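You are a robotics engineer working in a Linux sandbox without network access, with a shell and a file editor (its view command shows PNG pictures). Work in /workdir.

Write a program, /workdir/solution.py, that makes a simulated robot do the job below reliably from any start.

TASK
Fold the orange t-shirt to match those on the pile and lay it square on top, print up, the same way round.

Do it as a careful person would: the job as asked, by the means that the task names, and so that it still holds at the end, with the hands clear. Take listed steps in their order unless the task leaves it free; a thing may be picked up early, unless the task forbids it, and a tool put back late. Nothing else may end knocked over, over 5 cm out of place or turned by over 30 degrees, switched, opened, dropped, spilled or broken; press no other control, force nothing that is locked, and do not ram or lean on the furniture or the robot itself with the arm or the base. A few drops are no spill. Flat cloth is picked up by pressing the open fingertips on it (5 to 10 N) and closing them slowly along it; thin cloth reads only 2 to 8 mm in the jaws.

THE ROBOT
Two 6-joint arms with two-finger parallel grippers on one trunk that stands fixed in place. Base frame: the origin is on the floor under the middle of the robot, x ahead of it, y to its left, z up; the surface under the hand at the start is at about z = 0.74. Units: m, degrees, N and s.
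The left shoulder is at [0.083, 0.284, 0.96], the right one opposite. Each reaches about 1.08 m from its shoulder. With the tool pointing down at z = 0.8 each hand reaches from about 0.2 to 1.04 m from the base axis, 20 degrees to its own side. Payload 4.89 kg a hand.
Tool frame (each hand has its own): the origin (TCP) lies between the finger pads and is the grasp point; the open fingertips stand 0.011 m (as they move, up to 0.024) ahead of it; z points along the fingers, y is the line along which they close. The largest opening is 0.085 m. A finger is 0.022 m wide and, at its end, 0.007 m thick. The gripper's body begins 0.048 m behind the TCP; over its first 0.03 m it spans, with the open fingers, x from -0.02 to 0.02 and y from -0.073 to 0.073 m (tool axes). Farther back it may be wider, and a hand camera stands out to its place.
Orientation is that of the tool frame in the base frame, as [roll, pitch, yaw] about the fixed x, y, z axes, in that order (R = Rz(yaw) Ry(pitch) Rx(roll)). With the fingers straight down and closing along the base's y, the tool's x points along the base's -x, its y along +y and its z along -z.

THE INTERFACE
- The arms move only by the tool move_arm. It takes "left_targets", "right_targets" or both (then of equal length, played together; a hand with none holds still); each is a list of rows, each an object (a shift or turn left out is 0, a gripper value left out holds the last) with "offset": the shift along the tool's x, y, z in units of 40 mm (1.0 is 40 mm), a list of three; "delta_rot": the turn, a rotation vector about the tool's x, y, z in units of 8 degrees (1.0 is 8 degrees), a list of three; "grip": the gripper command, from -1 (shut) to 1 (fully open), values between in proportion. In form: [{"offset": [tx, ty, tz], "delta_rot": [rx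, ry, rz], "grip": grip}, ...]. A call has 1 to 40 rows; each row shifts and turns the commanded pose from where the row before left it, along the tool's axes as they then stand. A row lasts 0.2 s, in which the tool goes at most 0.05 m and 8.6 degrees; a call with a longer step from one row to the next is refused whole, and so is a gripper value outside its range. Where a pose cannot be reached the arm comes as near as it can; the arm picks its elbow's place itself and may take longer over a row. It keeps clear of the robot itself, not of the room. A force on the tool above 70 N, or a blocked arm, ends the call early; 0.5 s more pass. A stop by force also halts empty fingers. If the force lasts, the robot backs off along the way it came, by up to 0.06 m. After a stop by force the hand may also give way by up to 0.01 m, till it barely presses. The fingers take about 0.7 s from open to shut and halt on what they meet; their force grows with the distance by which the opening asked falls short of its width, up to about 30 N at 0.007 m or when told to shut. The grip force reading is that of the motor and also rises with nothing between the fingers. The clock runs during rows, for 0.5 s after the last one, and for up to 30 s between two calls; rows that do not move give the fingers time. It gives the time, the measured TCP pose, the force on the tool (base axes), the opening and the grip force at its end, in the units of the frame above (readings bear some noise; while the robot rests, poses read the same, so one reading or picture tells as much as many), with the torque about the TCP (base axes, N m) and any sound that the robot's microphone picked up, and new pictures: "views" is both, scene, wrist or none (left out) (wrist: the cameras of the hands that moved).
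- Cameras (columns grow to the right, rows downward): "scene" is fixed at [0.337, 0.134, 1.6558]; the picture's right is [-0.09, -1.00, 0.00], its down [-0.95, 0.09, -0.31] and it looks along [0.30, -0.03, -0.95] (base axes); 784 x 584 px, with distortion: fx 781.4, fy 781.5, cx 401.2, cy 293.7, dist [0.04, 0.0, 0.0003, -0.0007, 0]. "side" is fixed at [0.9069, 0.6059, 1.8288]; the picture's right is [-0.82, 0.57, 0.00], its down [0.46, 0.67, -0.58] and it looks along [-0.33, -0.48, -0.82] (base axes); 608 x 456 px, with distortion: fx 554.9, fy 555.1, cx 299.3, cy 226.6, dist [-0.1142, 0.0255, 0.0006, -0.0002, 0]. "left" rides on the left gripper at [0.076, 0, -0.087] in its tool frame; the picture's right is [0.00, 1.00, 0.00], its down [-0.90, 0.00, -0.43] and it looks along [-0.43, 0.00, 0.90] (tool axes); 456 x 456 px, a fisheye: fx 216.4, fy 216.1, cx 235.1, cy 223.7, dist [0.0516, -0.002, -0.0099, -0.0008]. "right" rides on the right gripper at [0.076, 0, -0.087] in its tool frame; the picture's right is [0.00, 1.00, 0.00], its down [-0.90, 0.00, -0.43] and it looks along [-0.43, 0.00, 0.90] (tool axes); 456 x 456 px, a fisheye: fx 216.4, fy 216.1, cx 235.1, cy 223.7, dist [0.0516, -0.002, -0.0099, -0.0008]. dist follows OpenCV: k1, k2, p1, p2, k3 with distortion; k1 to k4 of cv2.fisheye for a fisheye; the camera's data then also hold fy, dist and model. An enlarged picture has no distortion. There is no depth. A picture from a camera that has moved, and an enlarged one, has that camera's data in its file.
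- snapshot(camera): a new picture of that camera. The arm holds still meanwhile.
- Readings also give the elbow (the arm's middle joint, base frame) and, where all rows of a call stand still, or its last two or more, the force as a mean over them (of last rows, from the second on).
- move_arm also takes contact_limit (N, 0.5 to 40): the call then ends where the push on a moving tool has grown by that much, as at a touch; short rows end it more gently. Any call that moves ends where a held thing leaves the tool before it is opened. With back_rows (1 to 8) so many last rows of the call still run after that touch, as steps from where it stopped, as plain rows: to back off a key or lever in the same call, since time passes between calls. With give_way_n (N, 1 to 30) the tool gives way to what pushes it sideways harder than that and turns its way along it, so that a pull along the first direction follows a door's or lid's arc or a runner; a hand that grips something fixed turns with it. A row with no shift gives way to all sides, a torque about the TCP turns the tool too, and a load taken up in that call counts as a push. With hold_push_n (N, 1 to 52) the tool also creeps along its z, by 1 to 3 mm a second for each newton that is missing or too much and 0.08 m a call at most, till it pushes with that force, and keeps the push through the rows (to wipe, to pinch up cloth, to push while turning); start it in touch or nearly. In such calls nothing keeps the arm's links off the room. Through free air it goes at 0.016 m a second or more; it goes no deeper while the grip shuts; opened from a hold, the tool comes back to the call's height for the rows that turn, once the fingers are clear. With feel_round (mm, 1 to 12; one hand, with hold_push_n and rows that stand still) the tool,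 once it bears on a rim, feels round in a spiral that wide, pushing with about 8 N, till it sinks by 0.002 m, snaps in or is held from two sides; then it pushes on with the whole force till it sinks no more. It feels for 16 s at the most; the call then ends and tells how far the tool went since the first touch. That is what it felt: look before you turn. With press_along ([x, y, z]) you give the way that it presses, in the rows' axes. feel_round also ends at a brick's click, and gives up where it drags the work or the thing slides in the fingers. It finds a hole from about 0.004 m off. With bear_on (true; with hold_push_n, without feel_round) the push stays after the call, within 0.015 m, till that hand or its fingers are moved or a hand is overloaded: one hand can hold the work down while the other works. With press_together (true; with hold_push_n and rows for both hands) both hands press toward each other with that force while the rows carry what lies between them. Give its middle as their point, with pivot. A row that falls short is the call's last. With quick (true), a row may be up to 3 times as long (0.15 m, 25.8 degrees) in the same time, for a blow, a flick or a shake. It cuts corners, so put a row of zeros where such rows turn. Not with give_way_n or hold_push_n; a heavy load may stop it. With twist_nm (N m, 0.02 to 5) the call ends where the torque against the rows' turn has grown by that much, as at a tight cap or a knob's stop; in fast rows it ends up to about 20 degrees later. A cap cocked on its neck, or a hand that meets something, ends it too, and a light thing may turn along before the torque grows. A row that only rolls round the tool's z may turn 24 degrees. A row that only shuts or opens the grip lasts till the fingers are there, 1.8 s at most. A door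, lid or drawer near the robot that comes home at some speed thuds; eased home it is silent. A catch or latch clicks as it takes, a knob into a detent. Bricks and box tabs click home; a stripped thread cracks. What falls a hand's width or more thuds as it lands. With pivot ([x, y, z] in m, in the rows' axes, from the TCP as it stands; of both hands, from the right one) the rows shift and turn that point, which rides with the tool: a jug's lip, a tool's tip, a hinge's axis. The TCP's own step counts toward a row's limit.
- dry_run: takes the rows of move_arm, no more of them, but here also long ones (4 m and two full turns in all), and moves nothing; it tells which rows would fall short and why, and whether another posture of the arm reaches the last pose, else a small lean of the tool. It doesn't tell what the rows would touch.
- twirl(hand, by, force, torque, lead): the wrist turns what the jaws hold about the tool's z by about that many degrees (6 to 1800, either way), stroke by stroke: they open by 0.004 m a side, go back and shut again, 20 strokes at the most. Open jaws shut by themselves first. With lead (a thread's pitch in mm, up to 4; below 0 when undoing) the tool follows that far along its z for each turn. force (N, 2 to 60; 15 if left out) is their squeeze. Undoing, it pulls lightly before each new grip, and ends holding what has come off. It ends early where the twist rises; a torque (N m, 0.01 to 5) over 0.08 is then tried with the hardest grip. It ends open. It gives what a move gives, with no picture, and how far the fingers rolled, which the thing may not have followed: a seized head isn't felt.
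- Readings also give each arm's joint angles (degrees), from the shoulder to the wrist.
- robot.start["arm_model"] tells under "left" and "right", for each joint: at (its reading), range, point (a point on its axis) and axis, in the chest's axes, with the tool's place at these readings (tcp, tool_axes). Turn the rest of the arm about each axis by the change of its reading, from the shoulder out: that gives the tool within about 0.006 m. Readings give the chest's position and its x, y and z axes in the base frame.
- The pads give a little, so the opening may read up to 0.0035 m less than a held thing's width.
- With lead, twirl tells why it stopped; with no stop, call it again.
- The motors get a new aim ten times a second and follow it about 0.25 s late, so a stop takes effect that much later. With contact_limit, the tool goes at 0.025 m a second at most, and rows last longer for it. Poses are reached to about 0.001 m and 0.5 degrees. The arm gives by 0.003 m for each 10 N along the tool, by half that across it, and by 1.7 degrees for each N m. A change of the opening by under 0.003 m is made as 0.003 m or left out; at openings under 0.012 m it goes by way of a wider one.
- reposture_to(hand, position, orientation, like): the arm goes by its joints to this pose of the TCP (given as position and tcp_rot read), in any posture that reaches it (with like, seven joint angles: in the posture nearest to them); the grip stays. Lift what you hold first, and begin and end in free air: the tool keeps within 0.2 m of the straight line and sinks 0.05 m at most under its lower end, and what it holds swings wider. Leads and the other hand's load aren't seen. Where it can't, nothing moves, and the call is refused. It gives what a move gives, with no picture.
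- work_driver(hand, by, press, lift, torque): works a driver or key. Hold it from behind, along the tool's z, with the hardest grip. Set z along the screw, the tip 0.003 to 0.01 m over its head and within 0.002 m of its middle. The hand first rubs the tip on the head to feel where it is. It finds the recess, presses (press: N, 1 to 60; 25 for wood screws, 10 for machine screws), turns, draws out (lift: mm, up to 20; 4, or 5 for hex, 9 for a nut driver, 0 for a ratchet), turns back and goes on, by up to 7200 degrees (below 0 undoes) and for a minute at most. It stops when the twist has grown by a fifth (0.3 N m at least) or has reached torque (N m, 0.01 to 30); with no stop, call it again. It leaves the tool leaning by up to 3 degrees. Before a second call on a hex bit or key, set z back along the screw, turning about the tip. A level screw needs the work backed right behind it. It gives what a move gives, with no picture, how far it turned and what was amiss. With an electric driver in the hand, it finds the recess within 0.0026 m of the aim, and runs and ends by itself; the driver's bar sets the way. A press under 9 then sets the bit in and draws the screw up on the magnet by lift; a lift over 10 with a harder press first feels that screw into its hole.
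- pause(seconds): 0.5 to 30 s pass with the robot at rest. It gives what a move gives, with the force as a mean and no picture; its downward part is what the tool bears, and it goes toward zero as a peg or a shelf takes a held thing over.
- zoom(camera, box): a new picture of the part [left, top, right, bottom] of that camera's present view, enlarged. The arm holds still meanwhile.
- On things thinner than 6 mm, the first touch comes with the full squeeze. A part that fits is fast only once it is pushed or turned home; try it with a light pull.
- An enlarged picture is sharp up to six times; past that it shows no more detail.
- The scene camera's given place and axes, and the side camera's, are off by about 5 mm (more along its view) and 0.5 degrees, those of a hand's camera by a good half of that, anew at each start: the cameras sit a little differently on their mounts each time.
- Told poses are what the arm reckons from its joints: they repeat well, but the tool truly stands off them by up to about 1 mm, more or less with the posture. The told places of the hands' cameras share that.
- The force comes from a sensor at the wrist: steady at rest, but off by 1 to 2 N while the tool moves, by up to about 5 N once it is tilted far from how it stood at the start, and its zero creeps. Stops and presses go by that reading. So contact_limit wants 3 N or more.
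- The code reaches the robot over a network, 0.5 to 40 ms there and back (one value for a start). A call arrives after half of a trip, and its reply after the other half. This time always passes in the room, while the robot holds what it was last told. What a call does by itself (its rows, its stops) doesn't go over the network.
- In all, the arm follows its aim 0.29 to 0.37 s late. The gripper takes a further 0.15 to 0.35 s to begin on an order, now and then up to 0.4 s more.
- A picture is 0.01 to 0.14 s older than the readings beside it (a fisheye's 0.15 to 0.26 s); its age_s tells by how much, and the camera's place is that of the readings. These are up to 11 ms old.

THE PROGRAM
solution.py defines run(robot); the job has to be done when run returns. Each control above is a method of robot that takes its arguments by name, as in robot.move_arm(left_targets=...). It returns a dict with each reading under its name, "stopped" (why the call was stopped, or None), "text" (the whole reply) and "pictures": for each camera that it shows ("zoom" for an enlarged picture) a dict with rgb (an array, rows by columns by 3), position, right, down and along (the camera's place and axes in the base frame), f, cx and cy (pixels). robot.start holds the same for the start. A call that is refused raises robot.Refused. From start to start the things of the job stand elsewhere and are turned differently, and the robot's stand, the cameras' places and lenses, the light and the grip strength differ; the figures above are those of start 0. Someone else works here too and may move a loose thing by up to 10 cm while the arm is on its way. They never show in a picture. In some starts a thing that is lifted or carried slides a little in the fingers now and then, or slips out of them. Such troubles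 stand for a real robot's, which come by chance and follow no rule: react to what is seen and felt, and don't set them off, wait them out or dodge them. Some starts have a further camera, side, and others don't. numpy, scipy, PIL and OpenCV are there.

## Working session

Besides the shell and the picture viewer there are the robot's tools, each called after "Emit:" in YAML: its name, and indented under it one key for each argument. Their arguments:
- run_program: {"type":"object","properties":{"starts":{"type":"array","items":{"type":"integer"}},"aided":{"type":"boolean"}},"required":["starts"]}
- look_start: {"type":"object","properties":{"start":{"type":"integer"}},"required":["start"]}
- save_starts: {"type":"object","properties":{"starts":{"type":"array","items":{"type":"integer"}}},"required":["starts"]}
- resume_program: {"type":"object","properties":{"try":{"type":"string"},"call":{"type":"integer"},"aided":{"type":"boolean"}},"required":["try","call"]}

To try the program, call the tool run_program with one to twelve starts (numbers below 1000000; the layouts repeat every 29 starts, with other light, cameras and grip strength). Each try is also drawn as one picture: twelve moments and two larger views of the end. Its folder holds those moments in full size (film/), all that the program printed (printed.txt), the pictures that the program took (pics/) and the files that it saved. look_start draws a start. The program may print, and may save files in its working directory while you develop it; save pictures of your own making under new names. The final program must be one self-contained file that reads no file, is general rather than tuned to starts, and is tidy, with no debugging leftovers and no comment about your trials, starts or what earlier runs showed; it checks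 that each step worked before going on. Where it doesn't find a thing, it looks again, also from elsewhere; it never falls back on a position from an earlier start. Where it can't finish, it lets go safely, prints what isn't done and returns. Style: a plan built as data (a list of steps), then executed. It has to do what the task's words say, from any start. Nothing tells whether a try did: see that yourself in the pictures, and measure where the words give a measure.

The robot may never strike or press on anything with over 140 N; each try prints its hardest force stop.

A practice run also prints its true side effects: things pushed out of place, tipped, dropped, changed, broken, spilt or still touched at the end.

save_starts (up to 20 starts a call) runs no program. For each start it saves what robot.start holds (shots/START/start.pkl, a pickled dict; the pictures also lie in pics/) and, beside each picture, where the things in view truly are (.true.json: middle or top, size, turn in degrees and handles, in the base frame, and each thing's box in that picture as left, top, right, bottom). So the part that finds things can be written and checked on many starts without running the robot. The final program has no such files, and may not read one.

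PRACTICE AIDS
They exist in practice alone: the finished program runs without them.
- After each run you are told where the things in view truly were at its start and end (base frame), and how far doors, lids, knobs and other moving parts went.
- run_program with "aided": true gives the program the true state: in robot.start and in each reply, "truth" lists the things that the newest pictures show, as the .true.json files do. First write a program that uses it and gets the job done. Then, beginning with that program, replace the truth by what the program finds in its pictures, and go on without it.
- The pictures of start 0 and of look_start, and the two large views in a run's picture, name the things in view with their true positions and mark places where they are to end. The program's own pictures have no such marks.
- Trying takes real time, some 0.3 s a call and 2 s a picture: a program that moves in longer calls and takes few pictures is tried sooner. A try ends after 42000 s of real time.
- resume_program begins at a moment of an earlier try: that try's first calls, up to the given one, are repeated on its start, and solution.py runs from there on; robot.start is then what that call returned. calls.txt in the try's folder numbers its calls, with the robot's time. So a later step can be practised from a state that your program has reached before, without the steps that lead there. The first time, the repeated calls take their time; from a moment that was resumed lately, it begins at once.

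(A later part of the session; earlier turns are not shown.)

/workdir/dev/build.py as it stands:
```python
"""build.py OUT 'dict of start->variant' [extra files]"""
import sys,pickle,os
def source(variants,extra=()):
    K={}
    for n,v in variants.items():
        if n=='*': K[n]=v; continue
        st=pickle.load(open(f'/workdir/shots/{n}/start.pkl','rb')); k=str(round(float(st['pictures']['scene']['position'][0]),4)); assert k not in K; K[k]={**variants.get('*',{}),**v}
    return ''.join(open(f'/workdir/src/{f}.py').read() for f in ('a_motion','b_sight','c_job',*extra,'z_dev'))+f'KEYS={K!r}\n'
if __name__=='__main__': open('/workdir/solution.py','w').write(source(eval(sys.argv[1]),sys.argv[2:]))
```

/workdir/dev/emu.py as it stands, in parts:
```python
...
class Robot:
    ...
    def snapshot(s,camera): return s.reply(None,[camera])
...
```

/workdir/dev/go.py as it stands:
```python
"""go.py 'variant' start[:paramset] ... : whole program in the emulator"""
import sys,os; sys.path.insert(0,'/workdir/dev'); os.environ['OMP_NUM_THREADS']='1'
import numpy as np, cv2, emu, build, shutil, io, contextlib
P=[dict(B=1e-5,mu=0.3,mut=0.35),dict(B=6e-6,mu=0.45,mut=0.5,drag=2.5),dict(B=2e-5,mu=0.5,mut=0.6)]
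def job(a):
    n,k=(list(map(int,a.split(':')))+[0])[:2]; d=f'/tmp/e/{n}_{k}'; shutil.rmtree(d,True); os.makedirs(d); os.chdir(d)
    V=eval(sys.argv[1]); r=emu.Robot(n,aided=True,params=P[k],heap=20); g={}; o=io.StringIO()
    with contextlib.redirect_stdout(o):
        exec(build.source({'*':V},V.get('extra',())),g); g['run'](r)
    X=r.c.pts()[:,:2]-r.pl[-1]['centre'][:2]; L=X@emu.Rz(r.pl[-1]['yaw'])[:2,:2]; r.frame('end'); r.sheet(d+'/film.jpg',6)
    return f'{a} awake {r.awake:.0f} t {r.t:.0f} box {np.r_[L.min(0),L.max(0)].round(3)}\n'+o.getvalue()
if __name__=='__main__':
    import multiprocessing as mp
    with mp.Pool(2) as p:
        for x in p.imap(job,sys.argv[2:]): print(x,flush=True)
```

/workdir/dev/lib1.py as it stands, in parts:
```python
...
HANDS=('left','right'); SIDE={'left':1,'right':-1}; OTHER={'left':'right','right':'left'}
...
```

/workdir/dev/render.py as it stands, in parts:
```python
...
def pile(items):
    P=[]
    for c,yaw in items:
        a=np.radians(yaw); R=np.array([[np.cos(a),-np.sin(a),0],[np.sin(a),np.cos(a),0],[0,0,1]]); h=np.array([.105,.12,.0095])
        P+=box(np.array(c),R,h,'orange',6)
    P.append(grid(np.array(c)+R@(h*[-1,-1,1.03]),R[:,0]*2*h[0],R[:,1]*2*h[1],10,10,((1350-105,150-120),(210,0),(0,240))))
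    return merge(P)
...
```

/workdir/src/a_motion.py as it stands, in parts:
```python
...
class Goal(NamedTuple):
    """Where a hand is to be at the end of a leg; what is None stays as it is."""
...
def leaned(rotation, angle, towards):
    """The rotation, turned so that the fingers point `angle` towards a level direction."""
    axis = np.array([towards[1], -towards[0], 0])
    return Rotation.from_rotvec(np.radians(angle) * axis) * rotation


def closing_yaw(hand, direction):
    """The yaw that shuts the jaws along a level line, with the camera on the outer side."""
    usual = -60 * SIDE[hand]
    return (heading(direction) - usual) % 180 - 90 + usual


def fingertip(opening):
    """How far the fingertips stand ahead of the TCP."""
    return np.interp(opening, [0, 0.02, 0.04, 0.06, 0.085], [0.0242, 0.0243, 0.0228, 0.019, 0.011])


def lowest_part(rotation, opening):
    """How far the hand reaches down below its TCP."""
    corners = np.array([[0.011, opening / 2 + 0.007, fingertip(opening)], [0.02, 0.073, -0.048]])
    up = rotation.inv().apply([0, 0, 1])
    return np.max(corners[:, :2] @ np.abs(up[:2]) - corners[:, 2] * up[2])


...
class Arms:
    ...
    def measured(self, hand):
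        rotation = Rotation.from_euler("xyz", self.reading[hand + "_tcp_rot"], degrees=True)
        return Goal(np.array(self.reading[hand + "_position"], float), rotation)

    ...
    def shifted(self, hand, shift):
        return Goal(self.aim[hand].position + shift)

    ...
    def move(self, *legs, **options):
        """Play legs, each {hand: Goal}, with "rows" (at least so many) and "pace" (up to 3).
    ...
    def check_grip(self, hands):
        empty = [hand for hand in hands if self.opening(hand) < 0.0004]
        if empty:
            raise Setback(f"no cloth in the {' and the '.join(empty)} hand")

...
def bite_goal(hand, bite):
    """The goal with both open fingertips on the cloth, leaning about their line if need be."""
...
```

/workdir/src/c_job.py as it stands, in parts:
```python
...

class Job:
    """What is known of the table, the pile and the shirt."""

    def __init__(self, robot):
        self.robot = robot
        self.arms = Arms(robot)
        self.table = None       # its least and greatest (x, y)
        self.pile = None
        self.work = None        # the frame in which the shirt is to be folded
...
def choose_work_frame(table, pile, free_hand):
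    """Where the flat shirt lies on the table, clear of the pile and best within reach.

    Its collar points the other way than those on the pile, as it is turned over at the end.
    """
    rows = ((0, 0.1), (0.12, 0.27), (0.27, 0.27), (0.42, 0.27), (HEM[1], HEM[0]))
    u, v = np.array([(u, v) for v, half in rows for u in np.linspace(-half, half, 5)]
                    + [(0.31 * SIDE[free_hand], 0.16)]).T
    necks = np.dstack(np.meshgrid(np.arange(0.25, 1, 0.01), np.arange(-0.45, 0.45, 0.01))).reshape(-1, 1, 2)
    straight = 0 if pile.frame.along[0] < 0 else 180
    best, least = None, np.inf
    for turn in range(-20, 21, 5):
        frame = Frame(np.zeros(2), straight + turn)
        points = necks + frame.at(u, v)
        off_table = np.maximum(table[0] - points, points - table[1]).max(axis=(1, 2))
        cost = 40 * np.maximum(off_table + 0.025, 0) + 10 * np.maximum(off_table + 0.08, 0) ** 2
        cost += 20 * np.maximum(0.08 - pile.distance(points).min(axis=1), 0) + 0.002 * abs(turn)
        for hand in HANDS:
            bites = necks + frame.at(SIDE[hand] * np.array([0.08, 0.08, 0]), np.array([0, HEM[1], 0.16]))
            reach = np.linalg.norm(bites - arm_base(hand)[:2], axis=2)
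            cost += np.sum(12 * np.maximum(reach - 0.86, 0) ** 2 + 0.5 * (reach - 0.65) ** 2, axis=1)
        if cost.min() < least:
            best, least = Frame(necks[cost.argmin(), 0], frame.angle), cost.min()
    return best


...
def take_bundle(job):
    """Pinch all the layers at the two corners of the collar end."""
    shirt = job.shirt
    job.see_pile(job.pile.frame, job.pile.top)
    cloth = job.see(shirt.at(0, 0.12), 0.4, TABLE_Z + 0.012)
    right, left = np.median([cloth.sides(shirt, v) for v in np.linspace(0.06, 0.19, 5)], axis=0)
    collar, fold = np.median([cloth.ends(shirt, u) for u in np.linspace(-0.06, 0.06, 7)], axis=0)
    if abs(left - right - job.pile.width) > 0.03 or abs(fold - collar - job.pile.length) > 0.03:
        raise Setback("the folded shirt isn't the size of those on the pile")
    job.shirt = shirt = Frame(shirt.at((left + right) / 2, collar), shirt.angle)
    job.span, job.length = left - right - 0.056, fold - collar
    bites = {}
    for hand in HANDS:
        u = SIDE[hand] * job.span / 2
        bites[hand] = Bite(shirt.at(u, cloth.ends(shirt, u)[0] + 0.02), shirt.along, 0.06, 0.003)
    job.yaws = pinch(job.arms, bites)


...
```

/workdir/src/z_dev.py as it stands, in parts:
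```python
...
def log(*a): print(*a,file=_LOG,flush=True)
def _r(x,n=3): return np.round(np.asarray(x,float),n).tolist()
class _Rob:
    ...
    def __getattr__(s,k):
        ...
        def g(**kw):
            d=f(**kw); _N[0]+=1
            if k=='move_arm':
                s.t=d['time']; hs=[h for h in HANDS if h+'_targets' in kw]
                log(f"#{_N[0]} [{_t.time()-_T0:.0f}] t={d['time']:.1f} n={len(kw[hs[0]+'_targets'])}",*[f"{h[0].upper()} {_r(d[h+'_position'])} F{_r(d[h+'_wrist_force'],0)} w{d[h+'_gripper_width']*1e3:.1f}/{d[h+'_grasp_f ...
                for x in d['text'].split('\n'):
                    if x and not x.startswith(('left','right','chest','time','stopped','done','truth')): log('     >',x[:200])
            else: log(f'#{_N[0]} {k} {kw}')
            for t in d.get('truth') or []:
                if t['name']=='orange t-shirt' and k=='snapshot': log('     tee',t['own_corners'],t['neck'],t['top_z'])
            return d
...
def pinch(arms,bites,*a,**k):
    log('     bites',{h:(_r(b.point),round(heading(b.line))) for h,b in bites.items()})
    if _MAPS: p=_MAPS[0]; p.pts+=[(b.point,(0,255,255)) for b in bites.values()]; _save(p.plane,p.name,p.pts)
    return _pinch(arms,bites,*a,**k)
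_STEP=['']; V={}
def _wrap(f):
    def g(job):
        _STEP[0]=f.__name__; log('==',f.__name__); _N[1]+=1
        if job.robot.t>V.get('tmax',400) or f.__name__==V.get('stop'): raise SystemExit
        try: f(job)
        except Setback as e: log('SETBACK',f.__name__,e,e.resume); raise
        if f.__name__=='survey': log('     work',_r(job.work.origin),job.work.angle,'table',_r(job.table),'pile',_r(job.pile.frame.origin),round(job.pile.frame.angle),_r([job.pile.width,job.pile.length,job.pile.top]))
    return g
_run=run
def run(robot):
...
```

View /workdir/view/a.jpg

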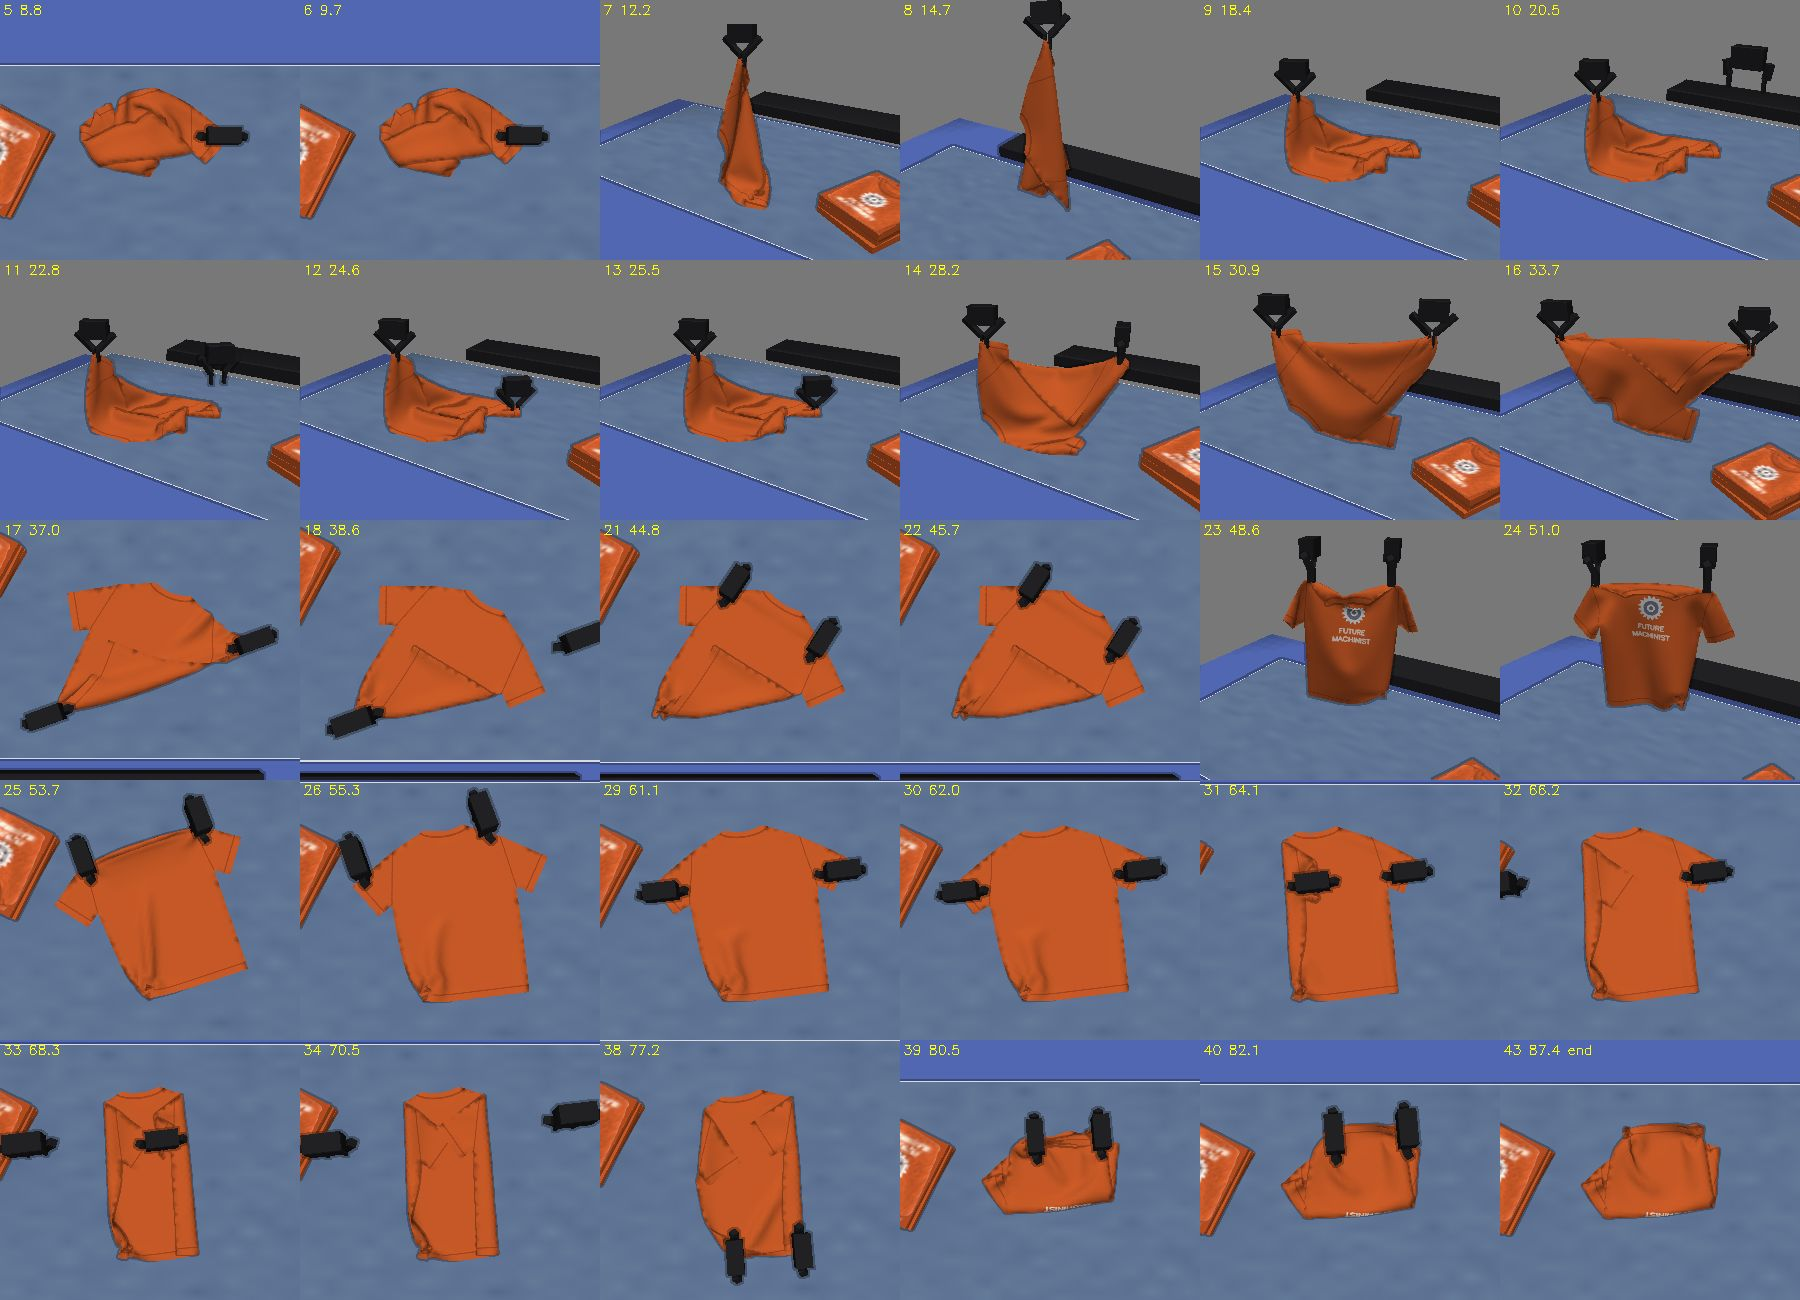

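```bash
cd /workdir; python3 - <<'EOF'
s=open('src/z_dev.py').read()
s=s.replace('''            d=f(**kw); _N[0]+=1
''','''            if k=='move_arm' and V.get('views') and _STEP[0] not in ('survey','check_stack') and s.near: kw['views']='both' if _STEP[0] in V['views'] else 'scene'
            d=f(**kw); _N[0]+=1
            if k=='move_arm':
                s.near=any(d[h+'_gripper_width']<.07 for h in HANDS)
                if kw.get('views') and _STEP[0] in V.get('side',()) and 'side' in s.start['pictures']: s.r.snapshot(camera='side'); _N[0]+=1
''').replace("s.t=0\n","s.t=0; s.near=False\n")
s=s.replace('''        except Setback as e: log('SETBACK',f.__name__,e,e.resume); raise
''','''        except Setback as e:
            log('SETBACK',f.__name__,e,e.resume)
            if not any(x in str(e) for x in V.get('lenient',())): raise
''')
open('src/z_dev.py','w').write(s)
s=open('src/c_job.py').read()
s=s.replace('''    if abs(left - right - job.pile.width) > 0.03 or abs(fold - collar - job.pile.length) > 0.03:''','''    if max(abs(left - right - job.pile.width), abs(fold - collar - job.pile.length)) > SIZE_TOLERANCE:''')
s=s.replace('''class Job:''','''SIZE_TOLERANCE = 0.025


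class Job:''')
s=s.replace("    job.yaws = pinch(job.arms, bites)","    job.yaws = deep_pinch(job.arms, bites)")
open('src/c_job.py','w').write(s)
EOF
cat > src/v1.py <<'EOF'


DEEP='a'
def deep_pinch(arms,bites):
    if DEEP=='a': return pinch(arms,bites)
    log('     deep',DEEP,{h:_r(b.point) for h,b in bites.items()})
    G={h:bite_goal(h,b) for h,b in bites.items()}; yaws={h:closing_yaw(h,b.line) for h,b in bites.items()}
    if DEEP=='b':
        def g(h,w,dz=0.0):
            b=bites[h]; inner=b.point+0.022*b.line; tilt=np.interp(w,[0.02,0.06],[6,8]); R=leaned(G[h].rotation,tilt,b.line)
            p=np.append(inner-w/2*b.line,0)-R.apply([0,0,fingertip(w)]); p[2]=TABLE_Z-0.002+lowest_part(R,w)+dz
            return Goal(p,R,w)
        arms.move({**{h:g(h,0.06,0.11) for h in HANDS},'pace':2})
        arms.move({h:g(h,0.06,0.025) for h in HANDS},{h:g(h,0.06) for h in HANDS},{h:Goal() for h in HANDS})
        arms.move(*[{h:g(h,w) for h in HANDS} for w in (0.05,0.04,0.03,0.02)])
        arms.move({h:arms.shifted(h,[0,0,0.003])._replace(opening=0) for h in HANDS},{h:Goal(opening=0) for h in HANDS})
    if DEEP=='c':
        up=lambda d:{h:g._replace(position=g.position+[0,0,d]) for h,g in G.items()}
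        arms.move({**up(0.11),'pace':2}); arms.move(up(0.03),up(0.012))
        arms.move({'rows':3,**{h:Goal() for h in HANDS}},*[{h:Goal(opening=w) for h in HANDS} for w in (0.045,0.03,0.015,0)],hold_push_n=10)
        arms.aim.update({h:arms.aim[h]._replace(position=arms.measured(h).position) for h in HANDS})
    arms.check_grip(HANDS)
    return yaws
EOF
python3 dev/go.py "dict(setbacks=0,extra=('v1',),DEEP='b',SIZE_TOLERANCE=0.2,lenient=('flat','evenly','open'))" 4:1 6:1;  python3 -c "
import cv2,numpy as np
cv2.imwrite('view/a.jpg',np.vstack([cv2.imread('/tmp/e/4_1/film.jpg')[-780:],cv2.imread('/tmp/e/6_1/film.jpg')[-780:]]))"; tail -n 5 /tmp/e/4_1/log.txt | cut -c1-200
```

```text
4:1 awake 60 t 99 box [-0.17  -0.157  0.114  0.196]
The shirt is folded and lies on the pile.

6:1 awake 61 t 101 box [-0.145 -0.166  0.169  0.189]
  !! call 36 t=71.1 right joint limit [ -15.  -11.  164.  154.   90. -102.]
  !! call 37 t=72.4 right joint limit [ -15.   -3.  164.  162.   90. -102.]
  !! call 38 t=73.3 right joint limit [ -15.   -4.  164.  161.   90. -102.]
The shirt is folded and lies on the pile.

== check_stack
#60 [118] t=98.2 n=9 L [0.45, 0.52, 1.15] F[-0.0, -0.0, -0.0] w85.0/0 R [0.613, -0.307, 1.073] F[-0.0, 0.0, -0.0] w85.0/0 
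#61 snapshot {'camera': 'right'}
     tee [[0.7, -0.145, 0.76], [0.669, -0.366, 0.844], [0.41, -0.225, 0.798], [0.618, -0.261, 0.815]] [0.55, -0.143, 0.754] 0.848
#62 [118] t=99.5 n=4 L [0.45, 0.52, 1.15] F[-0.0, -0.0, -0.0] w85.0/0 R [0.45, -0.52, 1.15] F[-0.0, 0.0, -0.0] w85.0/0 
```

View /workdir/view/a.jpg

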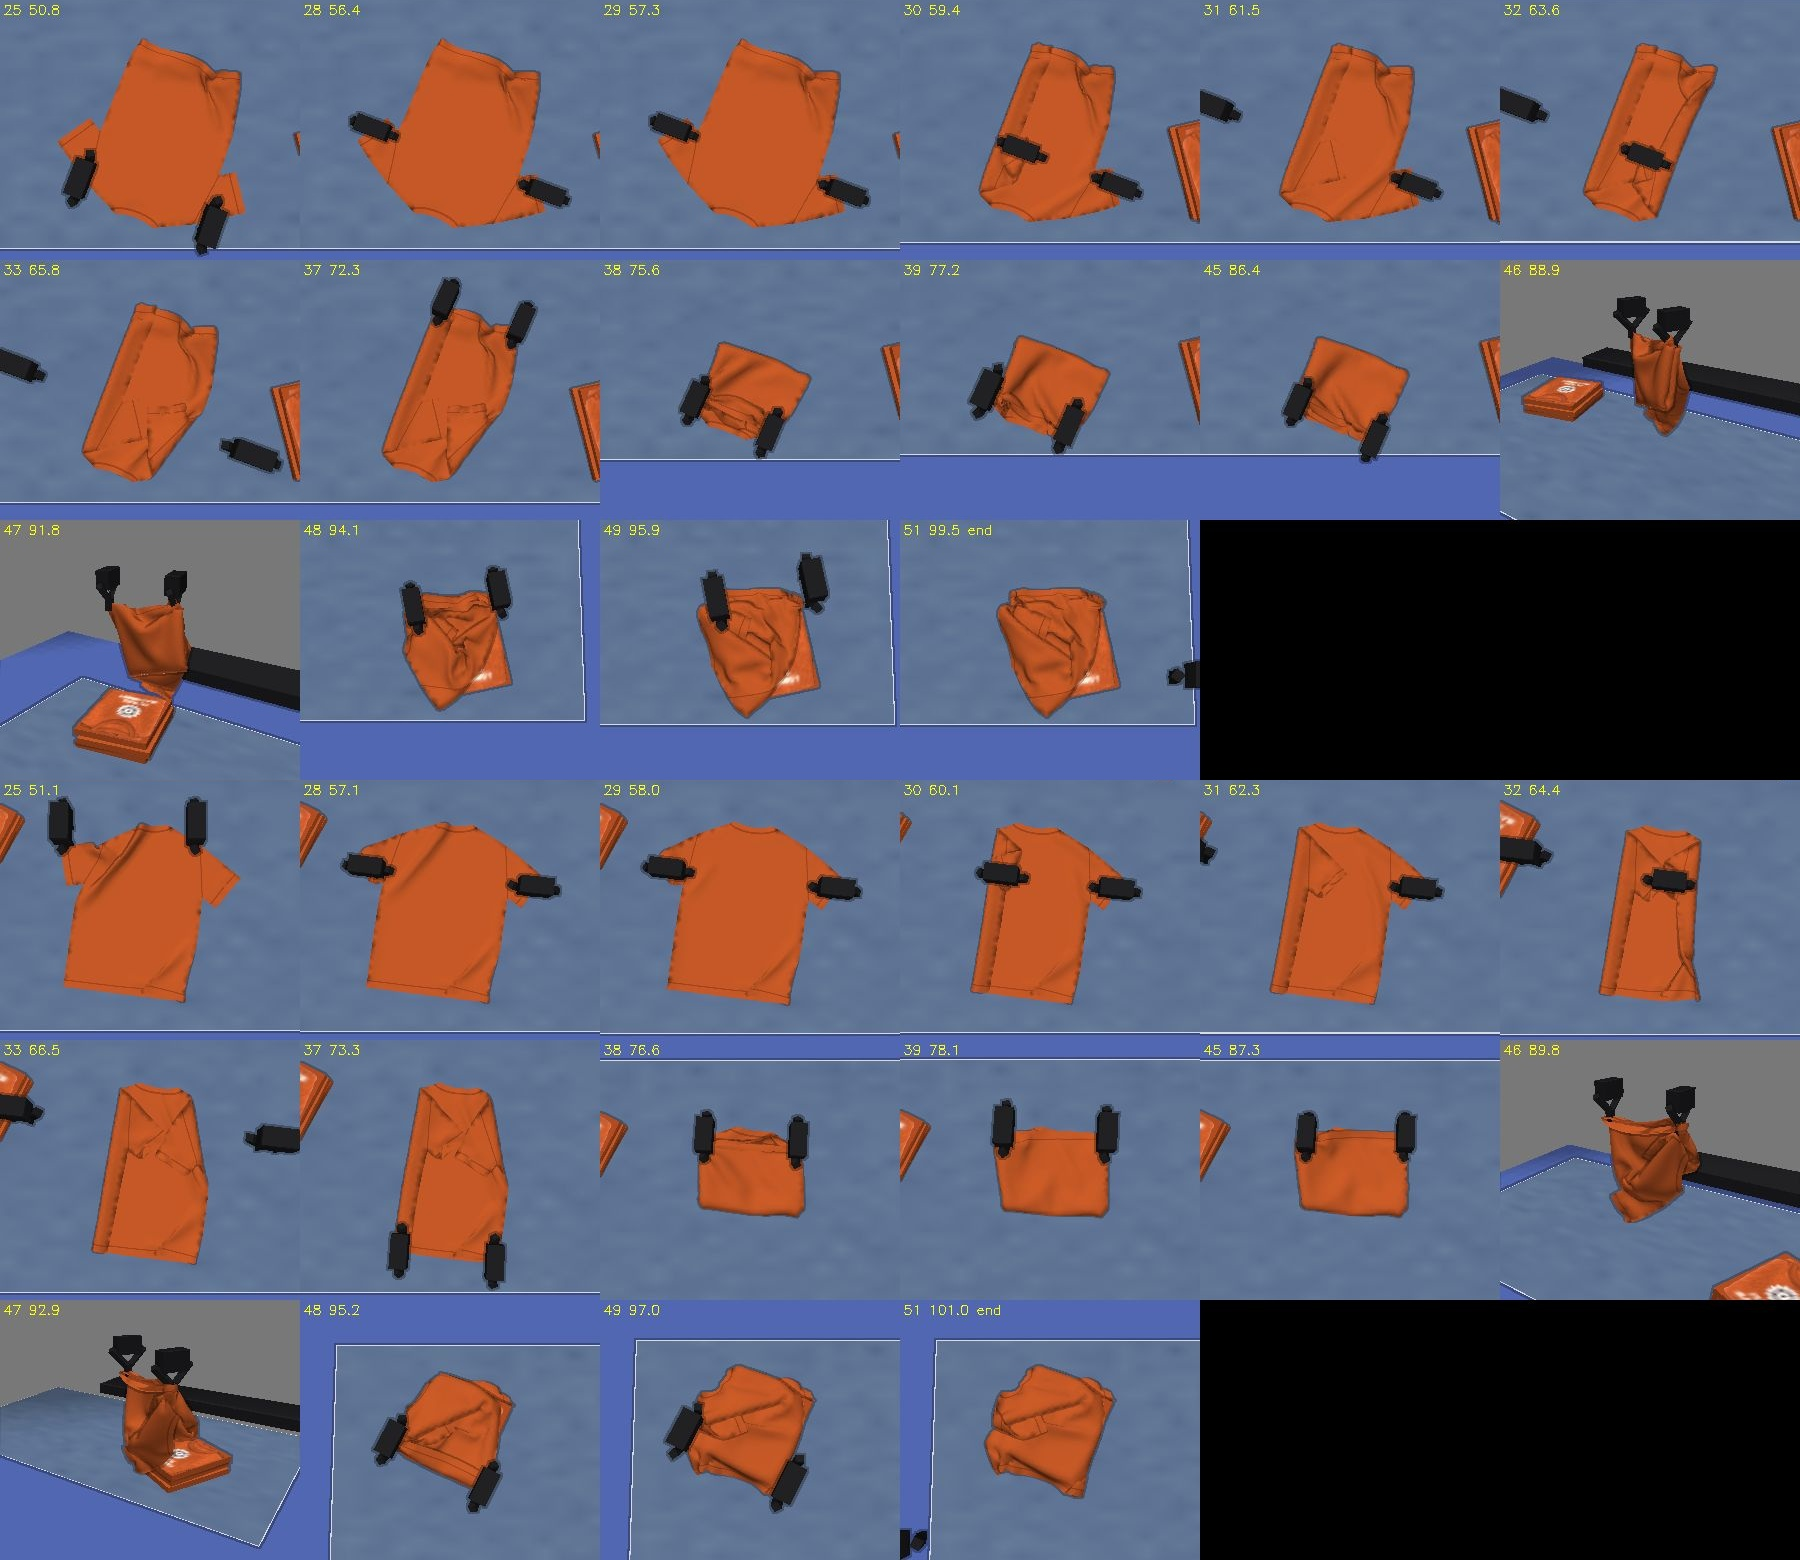

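```bash
cd /workdir; python3 - <<'EOF'
s=open('src/c_job.py').read()
s=s.replace("cost += np.sum(12 * np.maximum(reach - 0.86, 0) ** 2 + 0.5 * (reach - 0.65) ** 2, axis=1)","cost += np.sum(12 * (reach - np.clip(reach, 0.42, 0.86)) ** 2 + 0.5 * (reach - 0.65) ** 2, axis=1)")
open('src/c_job.py','w').write(s)
EOF
python3 dev/p3.py | cut -c1-80 | grep " 1[89]. pile\| 20. pile"; python3 dev/build.py "{'*':dict(setbacks=1,tmax=110,SIZE_TOLERANCE=0.2,lenient=('flat','evenly','open'),views=('fold_sides','fold_hem','take_bundle','stack'),side=('shake_out','stack','spread')),**{n:dict(DEEP='abc'[i%3]) for i,n in enumerate((4,5,6,9,13,16,19,24,26,28,0,14))}}" v1
```

```text
6 [ 0.82 -0.15] 200 pile 334 clear 0.086 hem [0.72, 0.36] neck [0.88, 0.81] tip 
13 [ 0.82 -0.05] 180 pile 356 clear 0.085 hem [0.5, 0.42] neck [0.85, 0.81] tip 
19 [ 0.83 -0.11] 200 pile 353 clear 0.083 hem [0.69, 0.38] neck [0.87, 0.83] tip
21 [ 0.85 -0.1 ] 200 pile 14 clear 0.084 hem [0.69, 0.4] neck [0.88, 0.85] tip e
22 [ 0.83 -0.06] 180 pile 23 clear 0.083 hem [0.51, 0.42] neck [0.87, 0.82] tip 
23 [ 0.82 -0.08] 180 pile 348 clear 0.088 hem [0.52, 0.4] neck [0.87, 0.8] tip e
```

Emit:
run_program:
  starts: [4,5,6,9,13,16,19,24,26,28,0,14]
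  aided: true

```text
start 4: the program ran to its end; ended at 119 s after 68 calls; force stops 0; side effects: show tee is still touched; picture: runs/009_start4/film.png
truly, at the start (base frame, m): orange t-shirt middle [0.617, 0.024, 0.766], its own corners (two of the hem, then the upper outer ends) [[0.562, 0.0, 0.746], [0.588, 0.047, 0.742], [0.627, -0.009, 0.741], [0.614, 0.17, 0.747]], the middle of its top edge [0.657, 0.063, 0.742], 20% lying open; folded orange t-shirt middle [0.536, -0.309, 0.792], turned -78.0 degrees; folded orange t-shirt middle [0.542, -0.297, 0.771], turned -77.0 degrees; folded orange t-shirt middle [0.538, -0.305, 0.75], turned -79.0 degrees
truly, at the end (base frame, m): orange t-shirt middle [0.641, 0.329, 0.78], its own corners (two of the hem, then the upper outer ends) [[0.617, 0.466, 0.846], [0.699, 0.534, 0.782], [0.545, 0.246, 0.741], [0.683, 0.172, 0.743]], the middle of its top edge [0.615, 0.213, 0.742], 29% lying open
Couldn't fold the hem up: the shirt is shorter than it should be.

start 5: the program ran to its end; ended at 113 s after 70 calls; force stops 0; side effects: none; picture: runs/009_start5/film.png
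truly, at the start (base frame, m): orange t-shirt middle [0.58, -0.025, 0.766], its own corners (two of the hem, then the upper outer ends) [[0.529, -0.057, 0.746], [0.548, -0.006, 0.742], [0.595, -0.057, 0.741], [0.555, 0.119, 0.747]], the middle of its top edge [0.613, 0.019, 0.742], 20% lying open; folded orange t-shirt middle [0.619, -0.285, 0.792], turned -74.0 degrees; folded orange t-shirt middle [0.624, -0.274, 0.771], turned -73.0 degrees; folded orange t-shirt middle [0.62, -0.28, 0.75], turned -75.0 degrees
truly, at the end (base frame, m): orange t-shirt middle [0.634, 0.185, 0.746], its own corners (two of the hem, then the upper outer ends) [[0.738, 0.308, 0.742], [0.706, 0.009, 0.742], [0.491, -0.029, 0.751], [0.614, 0.454, 0.753]], the middle of its top edge [0.456, 0.24, 0.742], 72% lying open
Couldn't shake it out: a shoulder isn't to be seen.

start 6: the program ran to its end; ended at 133 s after 80 calls; force stops 0; side effects: none; picture: runs/009_start6/film.png
truly, at the start (base frame, m): orange t-shirt middle [0.735, -0.163, 0.766], its own corners (two of the hem, then the upper outer ends) [[0.789, -0.138, 0.746], [0.765, -0.186, 0.742], [0.724, -0.13, 0.741], [0.743, -0.309, 0.747]], the middle of its top edge [0.696, -0.203, 0.742], 21% lying open; folded orange t-shirt middle [0.69, 0.235, 0.792], turned 64.0 degrees; folded orange t-shirt middle [0.685, 0.23, 0.771], turned 65.0 degrees; folded orange t-shirt middle [0.692, 0.232, 0.75], turned 62.0 degrees
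truly, at the end (base frame, m): orange t-shirt middle [0.634, -0.209, 0.748], its own corners (two of the hem, then the upper outer ends) [[0.627, -0.372, 0.742], [0.495, -0.106, 0.742], [0.636, -0.084, 0.765], [0.757, -0.271, 0.75]], the middle of its top edge [0.832, -0.164, 0.742], 58% lying open
Couldn't shake it out: a shoulder isn't to be seen.
Couldn't fold the sides in: the shirt is shorter than it should be.
Not done: fold the sides in, fold the hem up, take the folded shirt, lay it on the pile, check the pile.

start 9: the program ran to its end; ended at 110 s after 70 calls; force stops 0; side effects: none; picture: runs/009_start9/film.png
truly, at the start (base frame, m): orange t-shirt middle [0.636, 0.003, 0.766], its own corners (two of the hem, then the upper outer ends) [[0.58, -0.018, 0.746], [0.609, 0.028, 0.742], [0.645, -0.031, 0.741], [0.64, 0.149, 0.747]], the middle of its top edge [0.678, 0.04, 0.742], 20% lying open; folded orange t-shirt middle [0.687, -0.28, 0.792], turned -65.0 degrees; folded orange t-shirt middle [0.69, -0.274, 0.771], turned -64.0 degrees; folded orange t-shirt middle [0.688, -0.282, 0.75], turned -67.0 degrees
truly, at the end (base frame, m): orange t-shirt middle [0.624, 0.31, 0.749], its own corners (two of the hem, then the upper outer ends) [[0.409, 0.181, 0.742], [0.691, 0.032, 0.753], [0.848, 0.392, 0.742], [0.656, 0.449, 0.754]], the middle of its top edge [0.577, 0.483, 0.742], 68% lying open
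Couldn't shake it out: a shoulder isn't to be seen.

start 13: the program ran to its end; ended at 114 s after 68 calls; force stops 0; side effects: show tee is still touched; picture: runs/009_start13/film.png
truly, at the start (base frame, m): orange t-shirt middle [0.755, -0.04, 0.766], its own corners (two of the hem, then the upper outer ends) [[0.815, -0.031, 0.746], [0.777, -0.07, 0.742], [0.754, -0.005, 0.741], [0.72, -0.182, 0.747]], the middle of its top edge [0.707, -0.067, 0.742], 20% lying open; folded orange t-shirt middle [0.657, 0.411, 0.792], turned 86.0 degrees; folded orange t-shirt middle [0.653, 0.408, 0.771], turned 87.0 degrees; folded orange t-shirt middle [0.659, 0.416, 0.75], turned 85.0 degrees
truly, at the end (base frame, m): orange t-shirt middle [0.65, -0.223, 0.781], its own corners (two of the hem, then the upper outer ends) [[0.591, -0.042, 0.755], [0.664, -0.032, 0.741], [0.715, -0.108, 0.757], [0.627, -0.407, 0.801]], the middle of its top edge [0.693, -0.314, 0.869], 27% lying open
Couldn't fold the sides in: the shirt is shorter than it should be.

start 16: the program ran to its end; ended at 123 s after 70 calls; force stops 0; side effects: show tee is still touched; picture: runs/009_start16/film.png
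truly, at the start (base frame, m): orange t-shirt middle [0.531, 0.047, 0.766], its own corners (two of the hem, then the upper outer ends) [[0.479, 0.017, 0.746], [0.499, 0.067, 0.742], [0.545, 0.015, 0.741], [0.51, 0.191, 0.747]], the middle of its top edge [0.566, 0.09, 0.742], 21% lying open; folded orange t-shirt middle [0.602, -0.209, 0.792], turned -100.0 degrees; folded orange t-shirt middle [0.607, -0.212, 0.771], turned -99.0 degrees; folded orange t-shirt middle [0.601, -0.218, 0.75], turned -102.0 degrees
truly, at the end (base frame, m): orange t-shirt middle [0.648, 0.435, 0.785], its own corners (two of the hem, then the upper outer ends) [[0.594, 0.344, 0.744], [0.549, 0.286, 0.742], [0.562, 0.323, 0.77], [0.749, 0.573, 0.846]], the middle of its top edge [0.598, 0.542, 0.831], 33% lying open; folded orange t-shirt middle [0.607, -0.212, 0.771], turned -99.0 degrees
Couldn't fold the sides in: the shirt is shorter than it should be.

start 19: the program ran to its end; ended at 112 s after 70 calls; force stops 0; side effects: none; picture: runs/009_start19/film.png
truly, at the start (base frame, m): orange t-shirt middle [0.724, -0.078, 0.766], its own corners (two of the hem, then the upper outer ends) [[0.784, -0.075, 0.746], [0.743, -0.11, 0.742], [0.727, -0.043, 0.741], [0.675, -0.216, 0.747]], the middle of its top edge [0.673, -0.1, 0.742], 21% lying open; folded orange t-shirt middle [0.684, 0.288, 0.792], turned 83.0 degrees; folded orange t-shirt middle [0.679, 0.288, 0.771], turned 84.0 degrees; folded orange t-shirt middle [0.685, 0.295, 0.75], turned 82.0 degrees
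truly, at the end (base frame, m): orange t-shirt middle [0.634, -0.173, 0.745], its own corners (two of the hem, then the upper outer ends) [[0.592, -0.361, 0.742], [0.505, -0.045, 0.742], [0.654, 0.099, 0.744], [0.764, -0.282, 0.743]], the middle of its top edge [0.819, -0.131, 0.743], 73% lying open
Couldn't shake it out: a shoulder isn't to be seen.

start 24: the program ran to its end; ended at 112 s after 70 calls; force stops 0; side effects: none; picture: runs/009_start24/film.png
truly, at the start (base frame, m): orange t-shirt middle [0.631, 0.002, 0.766], its own corners (two of the hem, then the upper outer ends) [[0.571, 0.003, 0.746], [0.614, 0.035, 0.742], [0.627, -0.033, 0.741], [0.688, 0.136, 0.747]], the middle of its top edge [0.683, 0.021, 0.742], 21% lying open; folded orange t-shirt middle [0.591, -0.357, 0.792], turned -76.0 degrees; folded orange t-shirt middle [0.596, -0.346, 0.771], turned -75.0 degrees; folded orange t-shirt middle [0.593, -0.353, 0.75], turned -78.0 degrees
truly, at the end (base frame, m): orange t-shirt middle [0.722, 0.077, 0.746], its own corners (two of the hem, then the upper outer ends) [[0.849, 0.354, 0.742], [0.612, 0.163, 0.755], [0.72, -0.193, 0.754], [0.542, 0.219, 0.747]], the middle of its top edge [0.61, -0.059, 0.743], 57% lying open; folded orange t-shirt middle [0.591, -0.357, 0.792], turned -76.0 degrees; folded orange t-shirt middle [0.596, -0.346, 0.771], turned -75.0 degrees
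Couldn't shake it out: the shirt lies with its print up.

start 26: the program ran to its end; ended at 114 s after 68 calls; force stops 0; side effects: show tee is still touched; picture: runs/009_start26/film.png
truly, at the start (base frame, m): orange t-shirt middle [0.556, 0.1, 0.766], its own corners (two of the hem, then the upper outer ends) [[0.51, 0.061, 0.746], [0.521, 0.114, 0.742], [0.575, 0.071, 0.741], [0.511, 0.239, 0.747]], the middle of its top edge [0.583, 0.148, 0.742], 20% lying open; folded orange t-shirt middle [0.593, -0.257, 0.792], turned -64.0 degrees; folded orange t-shirt middle [0.596, -0.251, 0.771], turned -63.0 degrees; folded orange t-shirt middle [0.594, -0.259, 0.75], turned -66.0 degrees
truly, at the end (base frame, m): orange t-shirt middle [0.625, 0.349, 0.777], its own corners (two of the hem, then the upper outer ends) [[0.578, 0.263, 0.762], [0.554, 0.174, 0.742], [0.623, 0.142, 0.741], [0.686, 0.54, 0.933]], the middle of its top edge [0.671, 0.39, 0.742], 35% lying open; folded orange t-shirt middle [0.596, -0.251, 0.771], turned -63.0 degrees; folded orange t-shirt middle [0.593, -0.257, 0.792], turned -64.0 degrees; folded orange t-shirt middle [0.594, -0.259, 0.75], turned -66.0 degrees
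Couldn't fold the sides in: the shirt is shorter than it should be.

start 28: the program ran to its end; ended at 111 s after 70 calls; force stops 0; side effects: none; picture: runs/009_start28/film.png
truly, at the start (base frame, m): orange t-shirt middle [0.662, 0.147, 0.766], its own corners (two of the hem, then the upper outer ends) [[0.603, 0.136, 0.746], [0.639, 0.176, 0.742], [0.665, 0.112, 0.741], [0.691, 0.29, 0.747]], the middle of its top edge [0.709, 0.176, 0.742], 20% lying open; folded orange t-shirt middle [0.653, -0.3, 0.792], turned -83.0 degrees; folded orange t-shirt middle [0.66, -0.289, 0.771], turned -82.0 degrees; folded orange t-shirt middle [0.655, -0.297, 0.75], turned -85.0 degrees
truly, at the end (base frame, m): orange t-shirt middle [0.642, 0.158, 0.748], its own corners (two of the hem, then the upper outer ends) [[0.727, 0.25, 0.741], [0.713, 0.006, 0.746], [0.543, -0.048, 0.741], [0.604, 0.337, 0.741]], the middle of its top edge [0.46, 0.192, 0.742], 66% lying open
Couldn't shake it out: a shoulder isn't to be seen.

start 0: the program ran to its end; ended at 119 s after 70 calls; force stops 0; side effects: none; picture: runs/009_start0/film.png
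truly, at the start (base frame, m): orange t-shirt middle [0.629, 0.073, 0.766], its own corners (two of the hem, then the upper outer ends) [[0.57, 0.067, 0.746], [0.609, 0.104, 0.742], [0.629, 0.038, 0.741], [0.67, 0.213, 0.747]], the middle of its top edge [0.679, 0.098, 0.742], 21% lying open; folded orange t-shirt middle [0.668, -0.303, 0.792], turned -117.0 degrees; folded orange t-shirt middle [0.674, -0.298, 0.771], turned -116.0 degrees; folded orange t-shirt middle [0.667, -0.3, 0.75], turned -118.0 degrees
truly, at the end (base frame, m): orange t-shirt middle [0.827, 0.121, 0.751], its own corners (two of the hem, then the upper outer ends) [[0.652, 0.147, 0.742], [0.765, -0.113, 0.757], [0.763, -0.026, 0.741], [0.935, 0.374, 0.757]], the middle of its top edge [0.845, 0.227, 0.742], 38% lying open
Couldn't shake it out: stopped in row 2 (right hand): the held thing left the tool; the commanded pose is now the measured one.

start 14: the program ran to its end; ended at 111 s after 62 calls; force stops 0; side effects: show tee is still touched; picture: runs/009_start14/film.png
truly, at the start (base frame, m): orange t-shirt middle [0.765, -0.073, 0.766], its own corners (two of the hem, then the upper outer ends) [[0.722, -0.114, 0.746], [0.73, -0.061, 0.742], [0.787, -0.1, 0.741], [0.711, 0.063, 0.747]], the middle of its top edge [0.789, -0.022, 0.742], 20% lying open; folded orange t-shirt middle [0.775, -0.397, 0.792], turned -74.0 degrees; folded orange t-shirt middle [0.78, -0.387, 0.771], turned -72.0 degrees; folded orange t-shirt middle [0.777, -0.392, 0.75], turned -75.0 degrees
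truly, at the end (base frame, m): orange t-shirt middle [0.696, 0.062, 0.748], its own corners (two of the hem, then the upper outer ends) [[0.552, 0.022, 0.755], [0.788, -0.145, 0.746], [0.708, -0.007, 0.753], [0.671, 0.303, 0.749]], the middle of its top edge [0.543, 0.082, 0.744], 50% lying open
Couldn't fold the sides in: the shirt is shorter than it should be.
```

```bash
cd /workdir; cat > dev/maps.py <<'EOF'
"""maps.py ROUND [cols] [size] [starts..]: the maps of each try in a row"""
import sys,glob,cv2,numpy as np,os
R=sys.argv[1]; cols=int(sys.argv[2]); S=int(sys.argv[3]); rows=[]; pat=os.environ.get('PAT','m*.png'); crop=int(os.environ.get('CROP',45))
ds=[glob.glob(f'/workdir/runs/{R}_start{n}')[0] for n in sys.argv[4:]] or sorted(glob.glob(f'/workdir/runs/{R}_start*'),key=lambda s:int(s.split('start')[1]))
ims=[]
for d in ds:
    F=sorted(sum([glob.glob(d+'/'+p) for p in pat.split(',')],[])); F=[f for f in F if 'survey' not in f]; row=[]
    for f in F[:cols if not os.environ.get('FLOW') else None]:
        im=cv2.imread(f); im=cv2.resize(im[crop:-crop or None,crop:-crop or None],(S,S),interpolation=cv2.INTER_AREA if S<360 else cv2.INTER_CUBIC); cv2.putText(im,d.split('start')[1]+' '+os.path.basename(f)[1:-4],(2,12),0,.42,(0,255,255),1); row.append(im)
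    ims+=row if os.environ.get('FLOW') else row+[np.zeros((S,S,3),'u1')]*(cols-len(row))
ims+=[ims[0]*0]*(-len(ims)%cols)
cv2.imwrite('/workdir/view/a.jpg',np.vstack([np.hstack(ims[i:i+cols]) for i in range(0,len(ims),cols)]),[1,85])
EOF
python3 dev/maps.py 009 7 250 0 4 5 6 9 13
```

```text
(no output)
```

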